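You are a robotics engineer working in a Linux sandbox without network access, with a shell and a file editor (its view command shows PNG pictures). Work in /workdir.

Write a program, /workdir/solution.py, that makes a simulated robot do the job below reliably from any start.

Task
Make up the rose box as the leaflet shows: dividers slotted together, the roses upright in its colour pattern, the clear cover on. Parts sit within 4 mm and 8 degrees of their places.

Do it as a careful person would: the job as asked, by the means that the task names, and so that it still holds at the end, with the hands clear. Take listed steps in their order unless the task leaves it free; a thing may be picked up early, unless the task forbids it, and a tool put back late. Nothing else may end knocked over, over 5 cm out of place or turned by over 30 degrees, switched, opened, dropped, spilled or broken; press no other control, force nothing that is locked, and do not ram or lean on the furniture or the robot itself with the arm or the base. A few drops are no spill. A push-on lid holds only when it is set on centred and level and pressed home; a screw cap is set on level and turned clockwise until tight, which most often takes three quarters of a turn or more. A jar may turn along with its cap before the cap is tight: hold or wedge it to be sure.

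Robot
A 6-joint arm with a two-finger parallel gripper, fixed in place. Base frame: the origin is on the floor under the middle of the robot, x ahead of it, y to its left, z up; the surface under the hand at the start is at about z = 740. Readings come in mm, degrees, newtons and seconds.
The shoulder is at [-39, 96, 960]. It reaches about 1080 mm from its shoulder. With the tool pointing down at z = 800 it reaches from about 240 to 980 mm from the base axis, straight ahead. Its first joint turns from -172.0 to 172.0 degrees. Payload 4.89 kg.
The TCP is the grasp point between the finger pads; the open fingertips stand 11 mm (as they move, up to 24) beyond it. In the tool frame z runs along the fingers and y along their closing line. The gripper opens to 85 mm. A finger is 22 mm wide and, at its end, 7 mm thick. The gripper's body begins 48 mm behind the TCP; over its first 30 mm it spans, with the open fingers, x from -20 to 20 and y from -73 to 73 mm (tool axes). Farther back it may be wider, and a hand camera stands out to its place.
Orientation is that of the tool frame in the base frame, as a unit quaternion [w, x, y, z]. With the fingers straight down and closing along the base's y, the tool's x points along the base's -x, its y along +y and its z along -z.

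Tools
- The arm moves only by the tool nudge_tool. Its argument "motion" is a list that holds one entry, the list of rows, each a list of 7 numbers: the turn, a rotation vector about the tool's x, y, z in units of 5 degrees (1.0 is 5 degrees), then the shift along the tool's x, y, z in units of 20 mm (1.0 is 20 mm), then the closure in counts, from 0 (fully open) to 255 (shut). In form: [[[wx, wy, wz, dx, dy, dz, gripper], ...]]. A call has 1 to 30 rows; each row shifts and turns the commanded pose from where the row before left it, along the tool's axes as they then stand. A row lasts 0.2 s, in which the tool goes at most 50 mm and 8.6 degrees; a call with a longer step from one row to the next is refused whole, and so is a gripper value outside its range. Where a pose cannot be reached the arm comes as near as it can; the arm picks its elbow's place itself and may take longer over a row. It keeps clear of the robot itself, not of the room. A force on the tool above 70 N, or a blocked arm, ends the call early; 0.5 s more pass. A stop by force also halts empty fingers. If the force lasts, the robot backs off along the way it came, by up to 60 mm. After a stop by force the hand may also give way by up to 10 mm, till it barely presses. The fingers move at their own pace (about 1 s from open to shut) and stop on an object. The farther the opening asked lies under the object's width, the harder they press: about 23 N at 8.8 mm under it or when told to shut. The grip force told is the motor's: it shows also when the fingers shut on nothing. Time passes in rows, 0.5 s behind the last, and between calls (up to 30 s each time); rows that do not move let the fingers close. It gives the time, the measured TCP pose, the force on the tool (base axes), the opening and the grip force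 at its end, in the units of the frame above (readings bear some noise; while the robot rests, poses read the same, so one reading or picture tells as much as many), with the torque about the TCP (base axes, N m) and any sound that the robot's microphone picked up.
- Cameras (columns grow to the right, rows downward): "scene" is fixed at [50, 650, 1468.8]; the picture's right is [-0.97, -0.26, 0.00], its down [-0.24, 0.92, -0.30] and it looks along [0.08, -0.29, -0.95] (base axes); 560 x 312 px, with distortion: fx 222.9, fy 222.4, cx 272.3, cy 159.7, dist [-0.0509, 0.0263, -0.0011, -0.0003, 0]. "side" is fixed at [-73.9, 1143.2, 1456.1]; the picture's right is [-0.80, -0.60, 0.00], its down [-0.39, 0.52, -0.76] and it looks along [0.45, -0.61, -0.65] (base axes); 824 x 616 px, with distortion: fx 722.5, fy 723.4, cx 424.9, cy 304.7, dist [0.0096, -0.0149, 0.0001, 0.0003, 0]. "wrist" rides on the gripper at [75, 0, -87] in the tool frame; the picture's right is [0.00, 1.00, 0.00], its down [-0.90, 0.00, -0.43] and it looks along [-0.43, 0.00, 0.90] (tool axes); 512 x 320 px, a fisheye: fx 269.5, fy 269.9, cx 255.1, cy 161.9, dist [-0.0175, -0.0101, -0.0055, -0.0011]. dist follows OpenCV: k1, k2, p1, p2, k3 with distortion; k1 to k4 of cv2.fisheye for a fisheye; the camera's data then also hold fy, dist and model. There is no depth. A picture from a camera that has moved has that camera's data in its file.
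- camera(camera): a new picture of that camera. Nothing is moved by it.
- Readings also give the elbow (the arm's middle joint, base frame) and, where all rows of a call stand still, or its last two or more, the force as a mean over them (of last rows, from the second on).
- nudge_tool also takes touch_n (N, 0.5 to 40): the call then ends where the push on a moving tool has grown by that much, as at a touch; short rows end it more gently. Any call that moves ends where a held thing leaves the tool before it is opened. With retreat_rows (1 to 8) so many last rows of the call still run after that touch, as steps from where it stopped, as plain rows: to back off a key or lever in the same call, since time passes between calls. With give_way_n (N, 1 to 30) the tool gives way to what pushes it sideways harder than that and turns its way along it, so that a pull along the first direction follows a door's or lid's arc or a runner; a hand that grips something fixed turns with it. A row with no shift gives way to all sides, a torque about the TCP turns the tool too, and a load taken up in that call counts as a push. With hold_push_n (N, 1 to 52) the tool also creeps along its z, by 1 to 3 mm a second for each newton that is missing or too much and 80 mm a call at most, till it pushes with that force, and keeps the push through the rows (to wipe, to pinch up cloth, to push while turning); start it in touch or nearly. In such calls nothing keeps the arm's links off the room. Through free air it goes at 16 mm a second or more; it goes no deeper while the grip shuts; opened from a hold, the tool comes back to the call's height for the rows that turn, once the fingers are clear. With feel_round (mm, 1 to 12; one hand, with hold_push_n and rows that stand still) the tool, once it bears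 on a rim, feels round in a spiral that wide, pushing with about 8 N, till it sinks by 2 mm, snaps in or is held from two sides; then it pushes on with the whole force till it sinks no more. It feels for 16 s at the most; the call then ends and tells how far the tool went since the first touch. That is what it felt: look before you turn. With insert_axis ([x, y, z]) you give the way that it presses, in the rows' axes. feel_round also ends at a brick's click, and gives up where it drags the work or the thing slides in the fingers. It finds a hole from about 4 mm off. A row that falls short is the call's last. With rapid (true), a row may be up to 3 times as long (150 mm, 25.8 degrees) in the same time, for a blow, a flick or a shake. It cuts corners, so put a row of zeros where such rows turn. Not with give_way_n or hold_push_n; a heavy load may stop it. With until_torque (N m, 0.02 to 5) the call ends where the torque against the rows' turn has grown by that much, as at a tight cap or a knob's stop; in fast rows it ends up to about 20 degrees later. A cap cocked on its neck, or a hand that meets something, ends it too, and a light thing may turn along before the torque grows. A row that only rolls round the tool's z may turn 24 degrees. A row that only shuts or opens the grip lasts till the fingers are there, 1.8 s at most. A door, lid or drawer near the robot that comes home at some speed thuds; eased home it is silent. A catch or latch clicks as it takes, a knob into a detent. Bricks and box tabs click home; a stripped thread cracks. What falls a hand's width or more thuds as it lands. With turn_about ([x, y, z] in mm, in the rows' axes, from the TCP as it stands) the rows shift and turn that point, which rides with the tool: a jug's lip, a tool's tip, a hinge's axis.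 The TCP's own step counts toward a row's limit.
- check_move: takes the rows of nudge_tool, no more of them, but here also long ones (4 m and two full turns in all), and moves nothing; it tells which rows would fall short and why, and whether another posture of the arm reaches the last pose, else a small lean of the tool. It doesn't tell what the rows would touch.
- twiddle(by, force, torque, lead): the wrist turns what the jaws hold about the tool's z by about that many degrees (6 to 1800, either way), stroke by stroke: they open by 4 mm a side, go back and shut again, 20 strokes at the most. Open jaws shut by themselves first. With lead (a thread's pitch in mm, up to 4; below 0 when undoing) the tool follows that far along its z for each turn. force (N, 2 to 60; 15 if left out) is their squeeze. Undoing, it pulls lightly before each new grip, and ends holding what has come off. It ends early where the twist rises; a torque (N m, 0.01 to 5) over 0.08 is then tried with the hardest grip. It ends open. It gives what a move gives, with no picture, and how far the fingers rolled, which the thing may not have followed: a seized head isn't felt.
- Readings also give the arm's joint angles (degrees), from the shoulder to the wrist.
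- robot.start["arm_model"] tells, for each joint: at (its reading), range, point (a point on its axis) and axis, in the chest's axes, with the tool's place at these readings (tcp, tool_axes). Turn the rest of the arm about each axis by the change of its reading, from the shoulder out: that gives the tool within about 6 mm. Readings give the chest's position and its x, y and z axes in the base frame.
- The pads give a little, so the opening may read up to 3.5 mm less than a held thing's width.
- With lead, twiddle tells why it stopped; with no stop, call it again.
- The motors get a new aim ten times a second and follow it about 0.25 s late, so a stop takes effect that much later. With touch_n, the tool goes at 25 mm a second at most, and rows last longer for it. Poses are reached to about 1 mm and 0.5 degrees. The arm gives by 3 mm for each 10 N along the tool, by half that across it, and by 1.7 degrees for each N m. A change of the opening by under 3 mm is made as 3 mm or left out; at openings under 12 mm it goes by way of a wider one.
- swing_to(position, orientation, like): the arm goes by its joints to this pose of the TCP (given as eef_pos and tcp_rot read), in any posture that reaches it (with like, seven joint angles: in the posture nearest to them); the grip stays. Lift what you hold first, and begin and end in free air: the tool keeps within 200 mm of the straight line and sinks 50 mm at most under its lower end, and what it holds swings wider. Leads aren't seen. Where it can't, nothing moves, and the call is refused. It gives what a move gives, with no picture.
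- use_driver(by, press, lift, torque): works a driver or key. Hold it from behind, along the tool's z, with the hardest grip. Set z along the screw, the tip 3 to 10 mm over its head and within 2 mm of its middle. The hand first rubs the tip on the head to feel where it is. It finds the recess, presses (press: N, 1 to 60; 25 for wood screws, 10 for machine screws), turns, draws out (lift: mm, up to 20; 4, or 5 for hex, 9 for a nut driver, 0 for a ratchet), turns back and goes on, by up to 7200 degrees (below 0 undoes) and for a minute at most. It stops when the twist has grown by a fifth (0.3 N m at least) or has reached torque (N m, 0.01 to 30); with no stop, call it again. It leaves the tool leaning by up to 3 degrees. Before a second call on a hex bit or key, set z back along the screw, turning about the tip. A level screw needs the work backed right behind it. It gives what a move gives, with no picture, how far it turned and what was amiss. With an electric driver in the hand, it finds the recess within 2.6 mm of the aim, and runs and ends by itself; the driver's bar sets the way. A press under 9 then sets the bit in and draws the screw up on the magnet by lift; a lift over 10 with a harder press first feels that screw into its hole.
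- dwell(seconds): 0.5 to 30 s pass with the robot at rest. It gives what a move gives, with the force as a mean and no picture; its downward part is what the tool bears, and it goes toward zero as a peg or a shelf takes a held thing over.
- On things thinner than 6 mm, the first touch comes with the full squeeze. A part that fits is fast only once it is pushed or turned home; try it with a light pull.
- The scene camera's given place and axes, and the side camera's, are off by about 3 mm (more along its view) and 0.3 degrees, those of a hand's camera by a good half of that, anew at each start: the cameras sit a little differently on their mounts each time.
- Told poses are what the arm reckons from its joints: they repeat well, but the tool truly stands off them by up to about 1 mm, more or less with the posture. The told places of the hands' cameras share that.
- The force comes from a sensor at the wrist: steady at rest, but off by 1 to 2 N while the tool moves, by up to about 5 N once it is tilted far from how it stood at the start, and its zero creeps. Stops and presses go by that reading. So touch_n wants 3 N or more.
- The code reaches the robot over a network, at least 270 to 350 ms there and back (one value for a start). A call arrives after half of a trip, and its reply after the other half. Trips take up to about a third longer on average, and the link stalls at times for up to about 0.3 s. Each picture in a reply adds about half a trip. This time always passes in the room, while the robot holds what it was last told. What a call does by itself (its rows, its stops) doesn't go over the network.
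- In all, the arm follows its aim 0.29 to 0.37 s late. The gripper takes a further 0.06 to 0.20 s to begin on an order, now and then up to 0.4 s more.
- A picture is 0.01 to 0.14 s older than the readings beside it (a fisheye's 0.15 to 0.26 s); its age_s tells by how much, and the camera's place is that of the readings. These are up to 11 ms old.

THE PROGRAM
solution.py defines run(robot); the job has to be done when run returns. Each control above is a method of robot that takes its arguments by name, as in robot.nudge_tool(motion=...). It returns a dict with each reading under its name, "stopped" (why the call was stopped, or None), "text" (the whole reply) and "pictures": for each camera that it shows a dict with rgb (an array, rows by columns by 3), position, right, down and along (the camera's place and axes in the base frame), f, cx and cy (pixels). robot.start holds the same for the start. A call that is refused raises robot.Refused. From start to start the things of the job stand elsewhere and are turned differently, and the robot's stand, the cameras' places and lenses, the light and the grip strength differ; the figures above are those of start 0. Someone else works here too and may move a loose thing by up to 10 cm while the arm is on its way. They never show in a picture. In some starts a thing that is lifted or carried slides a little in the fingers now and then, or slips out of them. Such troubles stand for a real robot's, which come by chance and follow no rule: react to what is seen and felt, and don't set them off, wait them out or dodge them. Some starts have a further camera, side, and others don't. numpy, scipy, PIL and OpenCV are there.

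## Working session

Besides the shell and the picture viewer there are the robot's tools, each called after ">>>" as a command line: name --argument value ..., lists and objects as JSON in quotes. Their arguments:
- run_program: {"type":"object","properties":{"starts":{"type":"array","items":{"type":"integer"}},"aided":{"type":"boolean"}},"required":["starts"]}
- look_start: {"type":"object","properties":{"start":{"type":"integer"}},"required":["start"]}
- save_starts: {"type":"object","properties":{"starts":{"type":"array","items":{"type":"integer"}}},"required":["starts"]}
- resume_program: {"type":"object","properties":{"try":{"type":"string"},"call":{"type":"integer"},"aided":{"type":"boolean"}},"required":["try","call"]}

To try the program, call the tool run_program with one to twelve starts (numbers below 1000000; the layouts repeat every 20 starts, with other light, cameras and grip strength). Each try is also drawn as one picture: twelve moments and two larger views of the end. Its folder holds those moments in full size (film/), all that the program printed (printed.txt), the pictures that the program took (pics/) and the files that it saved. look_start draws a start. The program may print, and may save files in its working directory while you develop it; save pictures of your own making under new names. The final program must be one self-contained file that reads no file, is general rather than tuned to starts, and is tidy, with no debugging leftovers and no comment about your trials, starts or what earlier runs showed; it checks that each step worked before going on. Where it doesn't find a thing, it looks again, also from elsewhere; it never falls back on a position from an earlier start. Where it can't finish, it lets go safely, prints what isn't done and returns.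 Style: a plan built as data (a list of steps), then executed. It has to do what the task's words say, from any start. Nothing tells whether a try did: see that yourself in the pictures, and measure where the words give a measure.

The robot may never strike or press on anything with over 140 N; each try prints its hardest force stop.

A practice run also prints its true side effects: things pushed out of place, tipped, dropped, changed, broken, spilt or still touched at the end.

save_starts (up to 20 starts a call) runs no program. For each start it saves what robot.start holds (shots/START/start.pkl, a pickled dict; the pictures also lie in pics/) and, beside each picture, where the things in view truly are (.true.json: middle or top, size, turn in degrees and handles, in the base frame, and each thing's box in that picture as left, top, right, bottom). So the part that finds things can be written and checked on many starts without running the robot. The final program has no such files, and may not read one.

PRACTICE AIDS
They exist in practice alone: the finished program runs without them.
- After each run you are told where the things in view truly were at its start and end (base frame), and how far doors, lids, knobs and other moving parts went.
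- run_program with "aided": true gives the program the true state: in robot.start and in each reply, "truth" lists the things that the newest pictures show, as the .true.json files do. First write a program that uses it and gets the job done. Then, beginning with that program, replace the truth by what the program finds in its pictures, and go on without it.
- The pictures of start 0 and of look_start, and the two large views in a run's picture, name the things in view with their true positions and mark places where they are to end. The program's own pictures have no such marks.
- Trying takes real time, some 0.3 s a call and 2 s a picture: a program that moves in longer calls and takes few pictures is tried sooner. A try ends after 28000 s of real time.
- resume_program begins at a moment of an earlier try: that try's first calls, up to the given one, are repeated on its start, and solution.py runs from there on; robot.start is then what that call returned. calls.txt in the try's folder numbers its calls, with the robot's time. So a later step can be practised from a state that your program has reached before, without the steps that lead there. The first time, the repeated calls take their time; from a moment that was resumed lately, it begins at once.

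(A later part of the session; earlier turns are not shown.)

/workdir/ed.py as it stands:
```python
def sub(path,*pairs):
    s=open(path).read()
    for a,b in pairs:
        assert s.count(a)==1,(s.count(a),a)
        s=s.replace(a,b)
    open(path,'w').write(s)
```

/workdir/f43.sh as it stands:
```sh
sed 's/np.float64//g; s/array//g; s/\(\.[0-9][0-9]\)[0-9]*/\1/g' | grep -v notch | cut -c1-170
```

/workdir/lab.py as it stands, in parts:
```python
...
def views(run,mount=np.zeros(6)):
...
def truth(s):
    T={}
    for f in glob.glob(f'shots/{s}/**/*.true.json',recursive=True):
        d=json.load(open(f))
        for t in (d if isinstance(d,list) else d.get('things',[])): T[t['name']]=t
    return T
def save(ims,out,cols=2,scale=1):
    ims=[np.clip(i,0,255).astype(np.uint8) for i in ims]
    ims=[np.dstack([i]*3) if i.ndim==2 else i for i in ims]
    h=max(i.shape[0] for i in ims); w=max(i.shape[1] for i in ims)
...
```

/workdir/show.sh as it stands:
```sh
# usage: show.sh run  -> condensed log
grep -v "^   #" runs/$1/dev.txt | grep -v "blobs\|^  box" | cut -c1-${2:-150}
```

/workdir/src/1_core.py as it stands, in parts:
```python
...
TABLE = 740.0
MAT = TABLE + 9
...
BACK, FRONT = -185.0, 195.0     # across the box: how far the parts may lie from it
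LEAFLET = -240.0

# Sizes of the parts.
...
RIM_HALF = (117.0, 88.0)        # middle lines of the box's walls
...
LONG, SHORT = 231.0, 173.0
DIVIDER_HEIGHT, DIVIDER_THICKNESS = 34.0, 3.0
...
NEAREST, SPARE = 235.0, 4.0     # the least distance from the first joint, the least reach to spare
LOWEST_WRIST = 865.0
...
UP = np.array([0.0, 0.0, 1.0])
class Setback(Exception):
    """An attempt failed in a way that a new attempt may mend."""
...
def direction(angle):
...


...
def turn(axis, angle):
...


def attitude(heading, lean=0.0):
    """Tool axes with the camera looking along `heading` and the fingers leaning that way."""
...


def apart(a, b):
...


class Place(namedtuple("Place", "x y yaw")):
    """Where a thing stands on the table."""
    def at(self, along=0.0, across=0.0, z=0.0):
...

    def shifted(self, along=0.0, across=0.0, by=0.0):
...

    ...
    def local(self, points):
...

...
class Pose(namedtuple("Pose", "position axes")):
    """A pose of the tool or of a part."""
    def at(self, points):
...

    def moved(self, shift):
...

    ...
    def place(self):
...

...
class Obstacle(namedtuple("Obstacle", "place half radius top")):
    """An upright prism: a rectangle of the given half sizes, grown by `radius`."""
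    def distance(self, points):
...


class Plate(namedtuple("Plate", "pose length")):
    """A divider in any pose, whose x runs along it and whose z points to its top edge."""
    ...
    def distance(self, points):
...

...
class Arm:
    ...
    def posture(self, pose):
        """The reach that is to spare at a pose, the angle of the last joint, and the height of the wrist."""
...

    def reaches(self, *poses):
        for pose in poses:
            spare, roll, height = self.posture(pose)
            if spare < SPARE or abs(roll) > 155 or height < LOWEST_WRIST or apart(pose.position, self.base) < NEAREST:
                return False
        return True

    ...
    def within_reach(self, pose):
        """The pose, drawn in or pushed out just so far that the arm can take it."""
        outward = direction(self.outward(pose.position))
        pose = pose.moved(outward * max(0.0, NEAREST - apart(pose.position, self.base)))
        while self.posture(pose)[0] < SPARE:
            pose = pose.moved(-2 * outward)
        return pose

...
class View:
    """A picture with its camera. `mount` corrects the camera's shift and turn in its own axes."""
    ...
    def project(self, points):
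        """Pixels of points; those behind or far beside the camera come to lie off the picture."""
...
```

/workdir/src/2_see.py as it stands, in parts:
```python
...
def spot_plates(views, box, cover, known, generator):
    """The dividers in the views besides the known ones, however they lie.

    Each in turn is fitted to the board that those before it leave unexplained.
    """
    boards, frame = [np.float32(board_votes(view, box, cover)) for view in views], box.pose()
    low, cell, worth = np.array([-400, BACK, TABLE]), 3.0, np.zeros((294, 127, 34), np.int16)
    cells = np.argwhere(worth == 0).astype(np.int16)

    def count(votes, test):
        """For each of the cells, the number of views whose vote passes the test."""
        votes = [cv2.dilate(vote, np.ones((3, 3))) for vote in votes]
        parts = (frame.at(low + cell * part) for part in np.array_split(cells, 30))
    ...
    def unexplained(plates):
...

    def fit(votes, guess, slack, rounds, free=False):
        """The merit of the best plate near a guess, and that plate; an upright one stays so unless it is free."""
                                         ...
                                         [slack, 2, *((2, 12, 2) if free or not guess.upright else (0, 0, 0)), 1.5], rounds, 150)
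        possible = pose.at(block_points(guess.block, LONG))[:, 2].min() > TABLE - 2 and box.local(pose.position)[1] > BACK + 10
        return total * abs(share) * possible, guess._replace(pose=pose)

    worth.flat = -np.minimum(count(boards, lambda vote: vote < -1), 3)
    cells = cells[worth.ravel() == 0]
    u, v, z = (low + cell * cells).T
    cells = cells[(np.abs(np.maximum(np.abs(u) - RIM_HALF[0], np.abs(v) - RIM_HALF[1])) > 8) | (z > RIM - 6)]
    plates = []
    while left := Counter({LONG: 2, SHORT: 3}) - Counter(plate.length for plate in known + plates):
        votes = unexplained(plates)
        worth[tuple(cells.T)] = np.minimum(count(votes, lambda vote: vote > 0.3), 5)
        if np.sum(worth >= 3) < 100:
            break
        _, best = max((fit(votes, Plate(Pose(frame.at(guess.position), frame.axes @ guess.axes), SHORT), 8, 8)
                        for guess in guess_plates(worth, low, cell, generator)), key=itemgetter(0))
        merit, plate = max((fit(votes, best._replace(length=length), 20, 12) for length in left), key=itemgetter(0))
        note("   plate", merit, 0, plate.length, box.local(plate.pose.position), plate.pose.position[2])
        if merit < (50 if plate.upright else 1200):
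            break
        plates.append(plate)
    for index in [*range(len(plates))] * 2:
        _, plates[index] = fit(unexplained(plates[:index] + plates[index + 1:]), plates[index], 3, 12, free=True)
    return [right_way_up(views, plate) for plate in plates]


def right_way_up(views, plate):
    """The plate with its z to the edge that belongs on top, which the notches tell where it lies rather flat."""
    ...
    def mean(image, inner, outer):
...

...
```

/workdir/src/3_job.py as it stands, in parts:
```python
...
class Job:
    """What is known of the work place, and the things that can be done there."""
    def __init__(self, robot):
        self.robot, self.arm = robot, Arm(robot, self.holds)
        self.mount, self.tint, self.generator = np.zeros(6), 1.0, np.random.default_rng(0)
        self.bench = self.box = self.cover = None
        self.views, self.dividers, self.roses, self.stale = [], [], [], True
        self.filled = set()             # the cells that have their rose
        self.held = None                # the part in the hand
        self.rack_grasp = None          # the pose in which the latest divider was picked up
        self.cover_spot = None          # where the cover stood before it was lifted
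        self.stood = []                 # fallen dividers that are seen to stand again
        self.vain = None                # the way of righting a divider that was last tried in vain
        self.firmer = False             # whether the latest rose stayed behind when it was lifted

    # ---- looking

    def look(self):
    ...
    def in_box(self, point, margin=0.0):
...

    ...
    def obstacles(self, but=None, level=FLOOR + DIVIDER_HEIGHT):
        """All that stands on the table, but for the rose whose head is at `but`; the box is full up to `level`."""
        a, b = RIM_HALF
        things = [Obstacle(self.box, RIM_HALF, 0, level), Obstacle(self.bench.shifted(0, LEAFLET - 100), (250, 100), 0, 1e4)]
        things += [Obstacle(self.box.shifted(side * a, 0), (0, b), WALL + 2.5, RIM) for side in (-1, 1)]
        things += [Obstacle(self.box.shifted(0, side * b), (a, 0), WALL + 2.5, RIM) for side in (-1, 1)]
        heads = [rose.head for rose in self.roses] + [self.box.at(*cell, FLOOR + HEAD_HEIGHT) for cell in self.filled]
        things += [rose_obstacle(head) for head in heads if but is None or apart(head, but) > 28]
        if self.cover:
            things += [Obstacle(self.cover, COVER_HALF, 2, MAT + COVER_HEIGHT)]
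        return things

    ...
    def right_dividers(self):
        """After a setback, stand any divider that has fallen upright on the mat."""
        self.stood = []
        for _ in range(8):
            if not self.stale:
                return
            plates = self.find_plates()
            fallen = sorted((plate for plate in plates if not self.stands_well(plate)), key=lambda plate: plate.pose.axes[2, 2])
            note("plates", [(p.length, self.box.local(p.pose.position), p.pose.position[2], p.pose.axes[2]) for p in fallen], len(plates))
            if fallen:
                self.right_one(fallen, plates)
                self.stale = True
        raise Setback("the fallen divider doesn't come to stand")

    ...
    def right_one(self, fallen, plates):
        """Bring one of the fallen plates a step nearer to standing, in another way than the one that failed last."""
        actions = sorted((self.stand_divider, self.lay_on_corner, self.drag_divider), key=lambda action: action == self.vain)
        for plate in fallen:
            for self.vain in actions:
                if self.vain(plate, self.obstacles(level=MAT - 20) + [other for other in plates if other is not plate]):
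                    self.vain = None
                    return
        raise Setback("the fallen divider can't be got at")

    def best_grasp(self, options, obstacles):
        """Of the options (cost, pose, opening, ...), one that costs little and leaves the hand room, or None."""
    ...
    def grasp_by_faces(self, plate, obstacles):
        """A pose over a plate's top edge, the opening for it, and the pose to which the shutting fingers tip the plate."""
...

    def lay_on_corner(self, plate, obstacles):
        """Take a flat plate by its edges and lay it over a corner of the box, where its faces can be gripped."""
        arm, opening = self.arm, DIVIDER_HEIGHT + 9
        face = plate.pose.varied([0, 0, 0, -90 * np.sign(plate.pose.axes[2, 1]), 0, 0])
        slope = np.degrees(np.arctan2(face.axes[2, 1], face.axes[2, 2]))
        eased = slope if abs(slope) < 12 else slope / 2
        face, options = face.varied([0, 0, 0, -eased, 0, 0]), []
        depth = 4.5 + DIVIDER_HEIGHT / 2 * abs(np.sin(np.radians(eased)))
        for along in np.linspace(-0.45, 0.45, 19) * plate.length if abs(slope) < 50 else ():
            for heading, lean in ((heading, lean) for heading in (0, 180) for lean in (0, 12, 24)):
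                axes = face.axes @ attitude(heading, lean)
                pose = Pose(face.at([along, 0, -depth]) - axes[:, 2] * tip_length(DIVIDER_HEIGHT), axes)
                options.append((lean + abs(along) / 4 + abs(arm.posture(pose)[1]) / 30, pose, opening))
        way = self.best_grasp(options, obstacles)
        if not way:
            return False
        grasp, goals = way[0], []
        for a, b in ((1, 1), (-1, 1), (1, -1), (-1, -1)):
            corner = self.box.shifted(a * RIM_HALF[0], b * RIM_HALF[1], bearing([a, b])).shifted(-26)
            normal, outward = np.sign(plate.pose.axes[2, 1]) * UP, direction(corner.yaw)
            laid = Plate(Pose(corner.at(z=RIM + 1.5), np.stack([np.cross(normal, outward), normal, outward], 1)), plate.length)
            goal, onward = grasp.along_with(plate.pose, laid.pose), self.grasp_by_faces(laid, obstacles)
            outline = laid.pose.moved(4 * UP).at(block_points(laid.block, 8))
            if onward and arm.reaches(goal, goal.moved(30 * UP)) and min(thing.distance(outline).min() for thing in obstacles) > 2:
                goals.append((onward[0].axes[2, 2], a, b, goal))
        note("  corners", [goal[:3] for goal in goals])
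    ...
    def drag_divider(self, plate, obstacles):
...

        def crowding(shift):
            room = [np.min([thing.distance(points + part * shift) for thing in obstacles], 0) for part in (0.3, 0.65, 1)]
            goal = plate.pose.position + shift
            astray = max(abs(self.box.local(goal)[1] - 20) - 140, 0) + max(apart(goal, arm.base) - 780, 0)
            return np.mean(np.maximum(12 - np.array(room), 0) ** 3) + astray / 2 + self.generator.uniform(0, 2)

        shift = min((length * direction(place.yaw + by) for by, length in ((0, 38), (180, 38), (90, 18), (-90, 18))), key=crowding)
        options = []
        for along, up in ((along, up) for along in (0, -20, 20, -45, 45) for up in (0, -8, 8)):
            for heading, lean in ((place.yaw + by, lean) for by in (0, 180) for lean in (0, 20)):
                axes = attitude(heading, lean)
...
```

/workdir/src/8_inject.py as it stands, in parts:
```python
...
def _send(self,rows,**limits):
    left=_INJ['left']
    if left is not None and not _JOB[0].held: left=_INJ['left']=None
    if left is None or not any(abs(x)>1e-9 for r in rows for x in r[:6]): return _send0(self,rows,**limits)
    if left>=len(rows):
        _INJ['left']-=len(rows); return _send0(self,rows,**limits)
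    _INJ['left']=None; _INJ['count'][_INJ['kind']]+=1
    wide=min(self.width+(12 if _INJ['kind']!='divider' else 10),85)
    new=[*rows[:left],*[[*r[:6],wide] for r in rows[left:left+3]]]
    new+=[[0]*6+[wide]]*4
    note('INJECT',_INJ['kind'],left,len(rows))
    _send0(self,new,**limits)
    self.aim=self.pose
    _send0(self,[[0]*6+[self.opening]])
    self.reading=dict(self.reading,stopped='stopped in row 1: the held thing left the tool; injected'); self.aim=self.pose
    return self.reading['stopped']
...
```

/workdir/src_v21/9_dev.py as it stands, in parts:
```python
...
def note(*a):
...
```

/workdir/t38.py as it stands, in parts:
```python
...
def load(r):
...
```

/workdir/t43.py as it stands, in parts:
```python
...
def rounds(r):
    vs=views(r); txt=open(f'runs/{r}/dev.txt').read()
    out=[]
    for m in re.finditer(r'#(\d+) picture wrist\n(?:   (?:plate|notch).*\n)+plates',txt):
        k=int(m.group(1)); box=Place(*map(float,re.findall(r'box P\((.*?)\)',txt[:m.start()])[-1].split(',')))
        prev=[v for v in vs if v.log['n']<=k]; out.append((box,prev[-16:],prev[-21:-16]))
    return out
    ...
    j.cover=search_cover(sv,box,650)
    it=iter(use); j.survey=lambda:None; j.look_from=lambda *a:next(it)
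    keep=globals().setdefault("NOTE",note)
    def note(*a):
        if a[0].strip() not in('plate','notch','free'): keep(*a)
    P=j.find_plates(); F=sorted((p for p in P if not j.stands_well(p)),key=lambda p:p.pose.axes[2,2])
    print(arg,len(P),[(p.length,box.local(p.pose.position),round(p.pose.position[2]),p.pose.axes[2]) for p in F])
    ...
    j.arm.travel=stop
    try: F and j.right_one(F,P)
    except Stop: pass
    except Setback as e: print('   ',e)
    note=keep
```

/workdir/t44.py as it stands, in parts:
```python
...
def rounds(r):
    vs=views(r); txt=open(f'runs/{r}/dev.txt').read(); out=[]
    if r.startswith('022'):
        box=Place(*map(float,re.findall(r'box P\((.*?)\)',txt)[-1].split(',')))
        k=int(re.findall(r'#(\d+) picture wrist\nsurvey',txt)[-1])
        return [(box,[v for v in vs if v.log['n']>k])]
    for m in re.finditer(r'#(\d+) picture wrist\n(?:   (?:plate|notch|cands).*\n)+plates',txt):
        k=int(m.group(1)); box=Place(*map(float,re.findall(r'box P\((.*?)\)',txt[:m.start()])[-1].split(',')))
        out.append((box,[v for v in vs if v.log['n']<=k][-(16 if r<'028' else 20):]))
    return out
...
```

```bash
cd /workdir && for s in 202 203 204 207 213 216; do echo "== $s"; sh show.sh 028_start$s 150 | grep "^plates\|  stand\|corners\|  drag\|SETBACK\|SCEN" | sed 's/stopped in row/row/; s/the held thing left the tool/left/; s/\.00 /  /; s/  */ /g' | head -11 | cut -c1-100; done
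```

```text
== 202
SCENARIO mat 231.00
plates ((231 [-104.19 -151.67] 748.64 [ 0.02 0.91 -0.41])) 5
 drag [625.95 320.66 774.36] [-0.44 17.99]
plates ((231 [-104.69 -151.34] 748.63 [ 0.02 0.91 -0.41])) 5
 drag [625.79 320.18 774.35] [-0.45 17.99]
plates ((231 [-102.88 -150.92] 749.15 [ 0.01 0.91 -0.41])) 5
 drag [625.53 321.93 774.87] [-0.4 18. ]
plates ((231 [-103.05 -150.82] 749.17 [-0.01 -0.91 -0.42])) 5
 drag [625.18 321.62 774.89] [-0.42 18. ]
plates ((231 [-103.25 -150.7 ] 749.13 [-0.02 -0.91 -0.42])) 5
 drag [625.09 321.45 774.85] [-0.42 18. ]
== 203
SCENARIO mat 173.00
plates ((173 [ -98.29 -149.32] 749.90 [ 0.03 0.9 -0.43])) 5
 drag [574.82 326.52 775.62] [-0.9 17.98]
plates ((173 [ -98.19 -149.66] 749.81 [-0.02 -0.9 -0.43])) 5
 drag [574.7 326.38 775.53] [-0.82 17.98]
plates ((173 [ -99.82 -149.36] 749.62 [-0.03 -0.9 -0.43])) 5
 drag [574.67 325.38 775.34] [-0.83 17.98]
plates ((173 [ -98.3 -149.24] 749.94 [-0.03 -0.9 -0.44])) 5
 drag [574.48 326.22 775.66] [-0.84 17.98]
plates () 1
SETBACK the part isn't to be seen
== 204
SCENARIO lean 231.00
plates ((231 [ 285.28 -111.1 ] 763.00 [0.01 1. 0.04]) (231.00 [287.95 -98.13] 766.29 [0.02 0.46 0.89
 drag [544.21 709.57 788.43] [ -0.08 -18. ]
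plates ((231 [ 285.97 -131.3 ] 759.86 [-0. -0.81 0.59])) 5
 corners ((-0.64 -1 1) (-0.56 1 -1) (-0.64 -1 -1))
plates ((231 [-97.18 68.57] 794.47 [-0. -1. -0.03])) 5
 stand 42.20 61.71 51.66 P(544.6,149.5,89.87)
SETBACK the arm doesn't get to its pose
plates ((231 [-98.28 67.52] 794.52 [-0. -1. -0.04])) 5
 corners ((-0.64 -1 1) (-0.56 1 -1) (-0.64 -1 -1))
plates ((231 [-98. -70.12] 794.21 [-0. 1. 0.01])) 5
== 207
SCENARIO mat 173.00
plates ((173 [-102.82 -110.32] 754.23 [ 0.01 -0.98 0.21])) 5
 corners ((-0.64 -1 1) (-0.56 1 -1) (-0.64 -1 -1))
plates ((173 [-96.65 69.78] 794.19 [-0.01 -1. -0.02])) 5
 stand 38.25 61.71 51.25 P(265.3,286.1,89.99)
SETBACK the arm doesn't get to its pose
plates ((173 [-97.5 68.92] 794.37 [ 0. -1. -0.03])) 5
 corners ((-0.64 -1 1) (-0.56 1 -1) (-0.64 -1 -1))
plates ((173 [-98.85 69.93] 794.34 [-0. -1. -0.04])) 5
 stand 38.25 61.71 52.20 P(265.2,286.1,90.06)
SETBACK the arm doesn't get to its pose
== 213
SCENARIO leanshort 173.00
plates ((173 [285.32 -23.21] 763.43 [ 0.01 -1. -0. ])) 5
 drag [447.8 723.05 791.49] [-0.05 18. ]
plates ((173 [286.84 -7.88] 763.25 [ 0.01 -1. -0. ])) 5
SETBACK the fallen divider can't be got at
plates ((173 [286.27 -7.39] 763.33 [-0. 1. 0.])) 5
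SETBACK the fallen divider can't be got at
plates ((173 [286.42 -7.33] 763.13 [-0.01 1. -0. ])) 5
SETBACK the fallen divider can't be got at
plates ((173 [285.69 -7.46] 763.35 [ 0. -1. -0.01])) 5
SETBACK the fallen divider can't be got at
== 216
SCENARIO leanshort 173.00
plates ((173 [285.24 -26.77] 770.79 [ 0.01 -0.81 0.59])) 5
 stand 0 61.71 13.77 P(494.8,349.5,179.93)
SETBACK the part isn't in the fingers
plates ((173 [284.01 -13.9 ] 775.53 [-0.01 -0.58 0.82])) 5
 drag [341.01 482.56 801.25] [ 0.08 18. ]
plates ((173 [285.13 -27.99] 767.97 [ 0.01 -0.91 0.41])) 5
 drag [340.54 480.3 790.41] [-0.08 18. ]
plates ((173 [285.17 -27.93] 768.76 [ 0.01 -0.9 0.45])) 5
 drag [340.22 480.14 790.91] [-0.12 18. ]
plates ((173 [285.42 -25.97] 770.71 [ 0.01 -0.81 0.59])) 5
```

```bash
cd /workdir && grep -m1 -A9 "^  stand" runs/028_start204/dev.txt | cut -c1-330; grep -m1 -A6 "^  stand" runs/028_start207/dev.txt | cut -c1-330; tail -3 runs/028_start200/dev.txt | cut -c1-250
```

```text
  stand 42.20 61.71 51.66 P(544.6,149.5,89.87)
   #205 t 449.50 [324.2, 324.0, 900.5] F [-1.7, 2.6, -0.2] M [-0.12, -0.26, -0.21] w 62.40 0.10   
   #206 t 451.30 [309.6, 328.2, 900.9] F [-2.1, 2.6, -0.6] M [-0.07, -0.36, -0.28] w 62.40 0.10   ["out of reach, approached as far as the arm can: row 4 (row 4: the arm would meet the robot's body; short by 5.0 mm and 7.0 degrees)"]
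SETBACK the arm doesn't get to its pose
STEP stand fallen dividers up ()
   #207 t 456.70 [420.0, 424.9, 899.5] F [-0.1, 0.1, 0.0] M [-0.01, -0.03, 0.0] w 85.30 0.10   
   #208 picture wrist
  box P(424.9,424.4,89.84)
   #209 t 461.30 [344.5, 109.6, 959.0] F [-0.5, 0.6, -0.1] M [-0.09, -0.04, 0.0] w 85.30 0.00   
   #210 picture wrist
  stand 38.25 61.71 51.25 P(265.3,286.1,89.99)
   #149 t 333.70 [328.0, 324.8, 899.7] F [2.2, 1.6, 2.2] M [-0.18, 0.44, -0.07] w 62.40 0.00   
   #150 t 335.60 [312.0, 329.4, 900.3] F [2.6, 1.4, 2.4] M [-0.27, 0.42, 0.03] w 62.40 0.00   ["out of reach, approached as far as the arm can: row 4 (row 4: the arm would meet the robot's body; short by 3.0 mm and 5.0 degrees)"]
SETBACK the arm doesn't get to its pose
STEP stand fallen dividers up ()
   #151 t 341.00 [420.4, 426.1, 900.0] F [0.3, 0.6, 0.3] M [-0.09, 0.05, 0.0] w 85.30 0.00   
   #152 picture wrist
SCENARIO blocks 173.00
   #30 t 61.10 [520.2, 703.7, 819.3] F [-1.3, -0.8, 6.2] M [-0.19, -0.33, 0.01] w 2.70 20.40   
   #31 t 62.40 [519.7, 703.8, 818.8] F [-0.8, -1.0, 14.2] M [-0.24, -0.49, -0.02] w 3.00 21.40   
```

```bash
cd /workdir && cat > /tmp/probe.py <<'EOF'
def run(robot):
    job=Job(robot); arm=job.arm; out=[]
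    note(arm.base,arm.hand_length,arm.wrist_length,arm.side_offset)
    for az in (45,0,-35):
      for z in (800,900):
        for lean,by in ((20,0),(35,0),(52,0),(52,45),(52,-45),(52,90),(52,-90)):
            row=[]
            for roll in (0,90):
              least=None
              for r in range(560,230,-30):
                pose=Pose(arm.base*[1,1,0]+r*direction(az)+z*UP,attitude(az+by,lean)@turn(UP,roll))
                a=arm.pose
                rows=[[*np.degrees(Rotation.from_matrix(a.axes.T@pose.axes).as_rotvec())/5,*a.axes.T@(pose.position-a.position)/20,0]]
                t=robot.check_move(motion=[[list(map(float,x)) for x in rows]])['text']
                if 'short' in t and 'no row' not in t.lower():
                    if not out: note(t[:400]); out.append(1)
                    break
                least=pose
              if least:
                w=least.position-arm.hand_length*least.axes[:,2]
                row.append((int(apart(least.position,arm.base)),int(apart(w,arm.base)),int(w[2]),t[t.find('('):][:30] if 'short' in t else ''))
              else: row.append(t[:80])
            note(az,z,lean,by,row)
EOF
cat src/1_core.py src/2_see.py src/3_job.py /tmp/probe.py src/9_dev.py > solution.py
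```

```text
(no output)
```

>>> run_program --starts '[204]'

```text
start 204: the program ran to its end; ended at 205 s after 624 calls; force stops 0; side effects: none; picture: runs/029_start204/film.png
truly, at the start (base frame, mm): long divider middle [518.0, 710.0, 766.0], turned -90.0 degrees; long divider middle [544.0, 710.0, 766.0], turned -90.0 degrees; short divider middle [440.0, 710.0, 766.0], turned -90.0 degrees; short divider middle [466.0, 710.0, 766.0], turned -90.0 degrees; short divider middle [492.0, 710.0, 766.0], turned -90.0 degrees; red paper rose middle [262.0, 679.0, 777.0], turned -90.0 degrees; pink paper rose middle [386.0, 741.0, 777.0], turned -90.0 degrees; pink paper rose middle [324.0, 803.0, 777.0], turned -90.0 degrees; red paper rose middle [254.0, 432.0, 777.0], turned 100.0 degrees; pink paper rose middle [324.0, 679.0, 777.0], turned -90.0 degrees; white paper rose middle [262.0, 741.0, 777.0], turned -90.0 degrees; white paper rose middle [386.0, 803.0, 777.0], turned -90.0 degrees; pink paper rose middle [262.0, 617.0, 777.0], turned -90.0 degrees; red paper rose middle [386.0, 679.0, 777.0], turned -90.0 degrees; pink paper rose middle [324.0, 741.0, 777.0], turned -90.0 degrees; pink paper rose middle [262.0, 803.0, 777.0], turned -90.0 degrees
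truly, at the end (base frame, mm): long divider middle [518.0, 710.0, 766.0], turned -90.0 degrees; long divider middle [544.0, 710.0, 766.0], turned -90.0 degrees; short divider middle [440.0, 710.0, 766.0], turned -90.0 degrees; short divider middle [466.0, 710.0, 766.0], turned -90.0 degrees; short divider middle [492.0, 710.0, 766.0], turned -90.0 degrees; red paper rose middle [262.0, 679.0, 777.0], turned -90.0 degrees; pink paper rose middle [386.0, 741.0, 777.0], turned -90.0 degrees; pink paper rose middle [324.0, 803.0, 777.0], turned -90.0 degrees; red paper rose middle [254.0, 432.0, 777.0], turned 100.0 degrees; pink paper rose middle [324.0, 679.0, 777.0], turned -90.0 degrees; white paper rose middle [262.0, 741.0, 777.0], turned -90.0 degrees; white paper rose middle [386.0, 803.0, 777.0], turned -90.0 degrees; pink paper rose middle [262.0, 617.0, 777.0], turned -90.0 degrees; red paper rose middle [386.0, 679.0, 777.0], turned -90.0 degrees; pink paper rose middle [324.0, 741.0, 777.0], turned -90.0 degrees; pink paper rose middle [262.0, 803.0, 777.0], turned -90.0 degrees
```

```bash
cd /workdir && sed -n 1,18p runs/029_start204/dev.txt | cut -c1-260 | sed 's/the arm would meet/meet/g'
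```

```text
[ 60.1   0.1 960. ] 242.06 100.00 133.99
would fall short: row 1 (row 1: meet the robot's body; short by 9.0 mm and 1.0 degrees; no clear posture reaches the last pose from here; it does with the tool turned by [-10.0, -10.0, -5.0] degrees about the base axes)
45 800 20 0 ((380 297 1027 (row 1: meet the) (380 297 1027 (row 1: meet the))
45 800 35 0 ((410 271 998 (row 1: meet the) (410 271 998 (row 1: meet the))
45 800 52 0 ((470 279 949 (row 1: meet the) (470 279 949 (row 1: meet the))
45 800 52 45 ((410 306 949 (row 1: meet the) (380 279 949 (row 1: meet the))
45 800 52 -45 ((380 279 949 (row 1: meet the) (380 279 949 (row 1: meet the))
45 800 52 90 ((260 322 949 ) (260 322 949 ))
45 800 52 -90 ((260 322 949 ) would fall short: row 1 (row 1: joint 6 at its end (1 is at the shoulder); short)
45 900 20 0 ((290 207 1127 (row 1: meet the) (290 207 1127 (row 1: meet the))
45 900 35 0 ((410 271 1098 (row 1: meet the) (410 271 1098 (row 1: meet the))
45 900 52 0 ((440 249 1049 (row 1: meet the) (440 249 1049 (row 1: meet the))
45 900 52 45 ((320 229 1049 (row 1: meet the) (350 253 1049 (row 1: meet the))
45 900 52 -45 ((380 279 1049 (row 1: meet the) (380 279 1049 (row 1: meet the))
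45 900 52 90 ((260 322 1049 ) (260 322 1049 ))
45 900 52 -90 ((260 322 1049 ) would fall short: row 1 (row 1: joint 6 at its end (1 is at the shoulder); short)
0 800 20 0 ((380 297 1027 (row 1: meet the) (380 297 1027 (row 1: meet the))
0 800 35 0 ((410 271 998 (row 1: meet the) (440 301 998 (row 1: meet the))
```

```bash
cd /workdir && python3 - <<'EOF'
from lab import *
T=truth(4)
for k,t in T.items():
    if 'rose' not in k or 'box' in k:
        if 'divider' not in k: print(k,{a:b for a,b in t.items() if a in('centre','middle','top','size','turn','tilt','yaw')})
vs=views('028_start204'); box=Place(424.9,424.4,89.84)
v=min(vs[:40],key=lambda v:np.linalg.norm(v.project(box.at(100,-270,800))-[420,150]))
im=np.ascontiguousarray(np.clip(v.rgb,0,255).astype(np.uint8))
for u in range(-150,200,25):
    for vv,z,c in((-240,740,(255,0,0)),(-255,800,(0,200,0)),(-270,860,(0,0,255))): cv2.circle(im,tuple(int(x) for x in v.project(box.at(u,vv,z))),2,c,-1)
st=pickle.load(open('shots/4/start.pkl','rb')); ims=[im]
for k in('side','scene'):
  if k in st['pictures']:
    w=View(st['pictures'][k]); im=np.ascontiguousarray(np.clip(w.rgb,0,255).astype(np.uint8))
    for u in range(-150,200,25):
        for vv,z,c in((-240,740,(255,0,0)),(-255,800,(0,200,0)),(-270,860,(0,0,255))): cv2.circle(im,tuple(int(x) for x in w.project(box.at(u,vv,z))),1,c,-1)
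    c=w.project(box.at(0,-250,780)).astype(int); ims.append(cv2.resize(im[max(c[1]-80,0):c[1]+80,max(c[0]-128,0):c[0]+128],None,fx=2,fy=2)); break
save(ims,'o.png')
EOF
```

```text
(no output)
```

View /workdir/o.png

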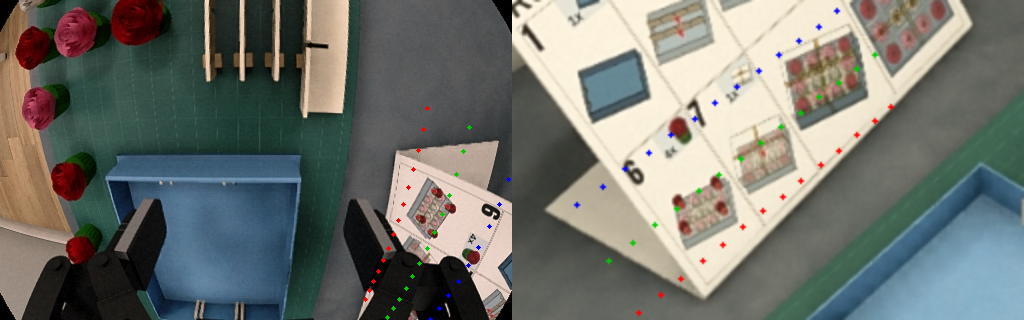

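```bash
cd /workdir && python3 - <<'EOF'
from ed import sub
sub('src/1_core.py',
("LEAFLET = -240.0\n","LEAFLET, LEAFLET_SLOPE = -221.0, 0.35   # where its foot stands, and how it leans back\n"),
("""    def reaches(self, *poses):
        for pose in poses:
            spare, roll, height = self.posture(pose)
            if spare < SPARE or abs(roll) > 155 or height < LOWEST_WRIST or apart(pose.position, self.base) < NEAREST:
""","""    def too_near(self, pose):
        \"\"\"By how much a pose lies too near the robot's body; a slanted hand needs more room.\"\"\"
        along = pose.axes[:, 2]
        flange = apart(pose.position - self.hand_length * along, self.base) - min(180 * np.hypot(*along[:2]), 60)
        return NEAREST - min(apart(pose.position, self.base), flange)

    def reaches(self, *poses):
        for pose in poses:
            spare, roll, height = self.posture(pose)
            if spare < SPARE or abs(roll) > 155 or height < LOWEST_WRIST or self.too_near(pose) > 0:
"""),
("max(0.0, NEAREST - apart(pose.position, self.base)))","max(0.0, self.too_near(pose)))"))
sub('src/2_see.py',
("""        if merit < (50 if plate.upright else 1200):
            break
""","""        if merit < 2500:
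            break
"""),
("""    plates = []
    while left := Counter({LONG: 2, SHORT: 3}) - Counter(plate.length for plate in known + plates):
""","""    plates = []
    while left := Counter({LONG: 2, SHORT: 3}) - Counter(plate.length for plate in known + plates):
"""),
("""    return [right_way_up(views, plate) for plate in plates]
""","""    edges = [Place(*plate.pose.at([0, 0, side * (DIVIDER_HEIGHT / 2 + 2)])[:2], plate.pose.place.yaw).pose(MAT + DIVIDER_HEIGHT / 2)
             for plate in plates if not plate.upright for side in (-1, 1)]
    hidden = [fit(boards, Plate(pose, length), 0, 0) for pose in edges for length in left
              if all(plate.distance(pose.position) > 8 for plate in plates if plate.upright)]
    plates = [right_way_up(views, plate) for plate in plates]
    return plates + [plate for merit, plate in sorted(hidden, key=itemgetter(0))[-1:] if merit > 5000]
"""),
("""    Each in turn is fitted to the board that those before it leave unexplained.
""","""    Each in turn is fitted to the board that those before it leave unexplained. One that is still
    missing then may stand hidden at the edge of a fallen one.
"""))
sub('src/3_job.py',
("""        things = [Obstacle(self.box, RIM_HALF, 0, level), Obstacle(self.bench.shifted(0, LEAFLET - 100), (250, 100), 0, 1e4)]
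""","""        things = [Obstacle(self.box, RIM_HALF, 0, level)]
        things += [Obstacle(self.bench.shifted(0, LEAFLET - LEAFLET_SLOPE * height - 50), (180, 50), 0, TABLE + height)
                   for height in (20, 45, 70, 110)]
"""),
("""            if fallen:
                self.right_one(fallen, plates)
                self.stale = True
""","""            self.stale = self.right_one(fallen, plates)
            if not self.stale and any(self.in_box(plate.pose.position, 60) for plate in fallen):
                raise Setback("the fallen divider can't be got at")
"""),
("""        \"\"\"After a setback, stand any divider that has fallen upright on the mat.\"\"\"
""","""        \"\"\"After a setback, stand any divider that has fallen upright on the mat.

        One that is wedged in among the others waits until those are in the box.
        \"\"\"
"""),
("""        \"\"\"Bring one of the fallen plates a step nearer to standing, in another way than the one that failed last.\"\"\"
""","""        \"\"\"Bring a fallen plate a step nearer to standing, and tell whether there was a way to.\"\"\"
"""),
("""                    self.vain = None
                    return
        raise Setback("the fallen divider can't be got at")
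""","""                    self.vain = None
                    return True
        self.vain = None
        return False
"""),
("""    def lay_on_corner(self, plate, obstacles):
        \"\"\"Take a flat plate by its edges and lay it over a corner of the box, where its faces can be gripped.\"\"\"
        arm, opening = self.arm, DIVIDER_HEIGHT + 9
        face =""","""    def grasp_by_edges(self, plate, obstacles):
        \"\"\"A pose across a plate that lies rather flat, and the opening for it.\"\"\"
        face ="""),
("""                options.append((lean + abs(along) / 4 + abs(arm.posture(pose)[1]) / 30, pose, opening))
        way = self.best_grasp(options, obstacles)
        if not way:
            return False
        grasp, goals = way[0], []
""","""                options.append((lean + abs(along) / 4 + abs(self.arm.posture(pose)[1]) / 30, pose, DIVIDER_HEIGHT + 9))
        return self.best_grasp(options, obstacles)

    def lay_on_corner(self, plate, obstacles):
        \"\"\"Take a flat plate by its edges and lay it over a corner of the box, where its faces can be gripped.\"\"\"
        arm, way = self.arm, self.grasp_by_edges(plate, obstacles)
        if not way:
            return False
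        (grasp, opening), goals = way, []
"""),
("""        def crowding(shift):
            room = [np.min([thing.distance(points + part * shift) for thing in obstacles], 0) for part in (0.3, 0.65, 1)]
            goal = plate.pose.position + shift
            astray = max(abs(self.box.local(goal)[1] - 20) - 140, 0) + max(apart(goal, arm.base) - 780, 0)
            return np.mean(np.maximum(12 - np.array(room), 0) ** 3) + astray / 2 + self.generator.uniform(0, 2)

        shift = min((length * direction(place.yaw + by) for by, length in ((0, 38), (180, 38), (90, 18), (-90, 18))), key=crowding)
""","""        def crowding(shift):
            room = [np.min([thing.distance(points + part * shift) for thing in obstacles], 0) for part in (0.3, 0.65, 1)]
            goal = plate._replace(pose=plate.pose.moved(shift))
            astray = max(abs(self.box.local(goal.pose.position)[1] - 20) - 140, 0)
            free = self.grasp_by_faces(goal, obstacles) or self.grasp_by_edges(goal, obstacles)
            return np.mean(np.maximum(12 - np.array(room), 0) ** 3) + astray / 2 + self.generator.uniform(0, 2) - 100 * bool(free)

        ways = [(0, 45), (180, 45)] + [(90, 18), (-90, 18)] * (abs(plate.pose.axes[2, 2]) < 0.3)
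        shift = min((length * direction(place.yaw + by) for by, length in ways), key=crowding)
"""))
s=open('t43.py').read()
s=s.replace("prev[-16:],prev[-21:-16]","prev[-N:],prev[-N-5:-N]").replace("    out=[]\n","    out=[]; N=16 if r<'028' else 20\n").replace("plate|notch","plate|notch|cands")
s=s.replace("it=iter(use);","it=iter(use+use[:20-len(use)]);").replace("    def note(*a):\n        if a[0].strip() not in('plate','notch','free'): keep(*a)\n","    import lab,t42; lab.note=t42.note=lambda *a: a[0].strip() in('plate','notch','free') or keep(*a)\n").replace("    note=keep\n","")
s=s.replace("try: F and j.right_one(F,P)","try: F and (j.right_one(F,P) or print('   no way'))")
open('t43.py','w').write(s)
EOF
sed -i 's/\[(90, 18), (-90, 18)\] \* (abs(plate.pose.axes\[2, 2\]) < 0.3)/[(90, 18), (-90, 18)] * int(abs(plate.pose.axes[2, 2]) < 0.3)/' src/3_job.py
(python3 t43.py 028_start202:0 028_start204:0 028_start204:2 028_start213:0 2>&1 | sh f43.sh > a.txt) & python3 t43.py 028_start216:0 027_start182:0 024_start143:0 028_start207:1 2>&1 | sh f43.sh; wait; cat a.txt
```

```text
028_start216:0 4 [(173.0, ([284.02, -28.66]), 767, ([0.  , 0.94, 0.35]))]
  drag [340.82 503.51 792.86] [-45.     0.41]
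   go drag_divider [284.02 -28.66] slant 0
027_start182:0 4 [(231.0, ([ 283.02, -106.43]), 773, ([-0.01, -0.89,  0.46]))]
  stand 6.30 61.70 27.14 Place(x=(490.0), y=(575.8), yaw=(179.81))
   go stand_divider [ 268.54 -116.48] slant 27
024_start143:0 4 [(231.0, ([ 285.02, -108.88]), 764, ([-0.01, -0.99, -0.11]))]
  corners [((-0.64), 1, 1), ((-0.55), 1, -1)]
   go lay_on_corner [ 285.59 -108.88] slant 1
028_start207:1 5 [(173.0, ([-97.66,  68.64]), 794, ([-0.  , -1.  , -0.03]))]
  stand 58.07 61.70 57.69 Place(x=(265.3), y=(286.1), yaw=(89.99))
   go stand_divider [-67.74 141.91] slant 58
028_start202:0 5 [(231.0, ([-103.09, -151.7 ]), 749, ([-0.02, -0.91, -0.41]))]
  corners [((-0.62), 1, 1)]
   go lay_on_corner [-103.62 -161.13] slant 12
028_start204:0 4 [(231.0, ([ 285.62, -109.21]), 764, ([ 0.02,  1.  , -0.  ]))]
  corners [((-0.62), -1, 1), ((-0.55), 1, -1)]
   go lay_on_corner [ 286.37 -109.22] slant 1
028_start204:2 5 [(231.0, ([-99.59,  66.04]), 795, ([-0.  ,  1.  , -0.04]))]
  stand -54.37 61.70 57.82 Place(x=(544.6), y=(149.5), yaw=(89.87))
   go stand_divider [-74.15 137.35] slant 58
028_start213:0 5 [(173.0, ([285.35, -23.22]), 763, ([ 0.01, -1.  ,  0.  ]))]
  drag [447.79 723.08 791.46] [-0.04 18.  ]
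   go drag_divider [297.06 -23.19] slant 20
```

```bash
cd /workdir && python3 - <<'EOF'
from ed import sub
sub('src/2_see.py',("    plates = [right_way_up(views, plate) for plate in plates]\n","    note(\"   hidden\", left, [(m, box.local(p.pose.position)) for m, p in hidden])\n    plates = [right_way_up(views, plate) for plate in plates]\n"))
EOF
(python3 t44.py -v 028_start216:0 2>&1 | sh f43.sh > a.txt) & python3 t44.py -v 027_start182:0 2>&1 | sh f43.sh; wait; cat a.txt
```

```text
   plate 57470.37 0 231.0 [ 284.52 -106.36] 771.62
   plate 5279.86 0 173.0 [284.73 -13.96] 768.50
   plate 5214.77 0 173.0 [284.07 -66.71] 768.49
   plate 4349.18 0 173.0 [285.19 -39.65] 767.22
   plate 0.0 0 231.0 [  70.77 -201.41] 740.04
   hidden Counter({231.0: 1}) [((-976.34), ([284.6 , -89.39])), ((1892.76), ([ 284.47, -123.29]))]
182:0 41s 81MB L(285,-106,772|0,63) s(286,-14,767|0,2) s(285,-67,766|0,-3) s(285,-40,767|0,-2) 0/0.00
   plate 44518.76 0 173.0 [284.1  -28.74] 768.08
   plate 24724.35 0 231.0 [ 287.82 -118.87] 766.08
   plate 18944.45 0 231.0 [287.54 -92.83] 764.76
   plate 11591.58 0 173.0 [286.89 -67.35] 768.25
   plate 2217.22 0 173.0 [285.99 -41.55] 768.49
   hidden Counter({173.0: 1}) [((-7166.31), ([284.19, -10.81])), ((2812.55), ([283.85, -46.5 ]))]
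216:0 44s 86MB s(284,-29,767|0,70) L(288,-119,767|0,0) L(288,-93,767|0,0) s(287,-67,768|0,1) 2217/0.00
```

```bash
cd /workdir && ls && wc -l src/* && cat build.sh exp.sh show.sh
```

```text
__pycache__
a.pkl
a.txt
all38.sh
b.pkl
b.txt
build.sh
ed.py
exp.sh
exp_head.py
exp_scen.py
f43.sh
fitlab.py
geo.py
grips.py
lab.py
mont.py
moves.py
o.png
pics
plates.py
runs
shots
show.sh
solution.py
src
src_v12
src_v21
start0
t1.py
t2.py
t20.py
t21.py
t22.py
t23.py
t24.py
t25.py
t26.py
t27.py
t28.py
t3.py
t30.py
t31.py
t32.py
t33.py
t34.py
t35.py
t36.py
t37.py
t38.py
t39.py
t4.py
t40.py
t41.py
t42.py
t43.py
t44.py
t45.py
t46.py
t47.py
t48.py
t49.py
t5.py
t6.py
t7.py
t8.py
t9.py
v
   598 src/1_core.py
   458 src/2_see.py
   880 src/3_job.py
    35 src/4_exp.py
    37 src/8_inject.py
    37 src/9_dev.py
  2045 total
cat src/1_core.py src/2_see.py src/3_job.py src/9_dev.py > solution.py && python3 -m py_compile solution.py
cat src/1_core.py src/2_see.py src/3_job.py src/4_exp.py src/8_inject.py src/9_dev.py > solution.py && python3 -m py_compile solution.py
# usage: show.sh run  -> condensed log
grep -v "^   #" runs/$1/dev.txt | grep -v "blobs\|^  box" | cut -c1-${2:-150}
```

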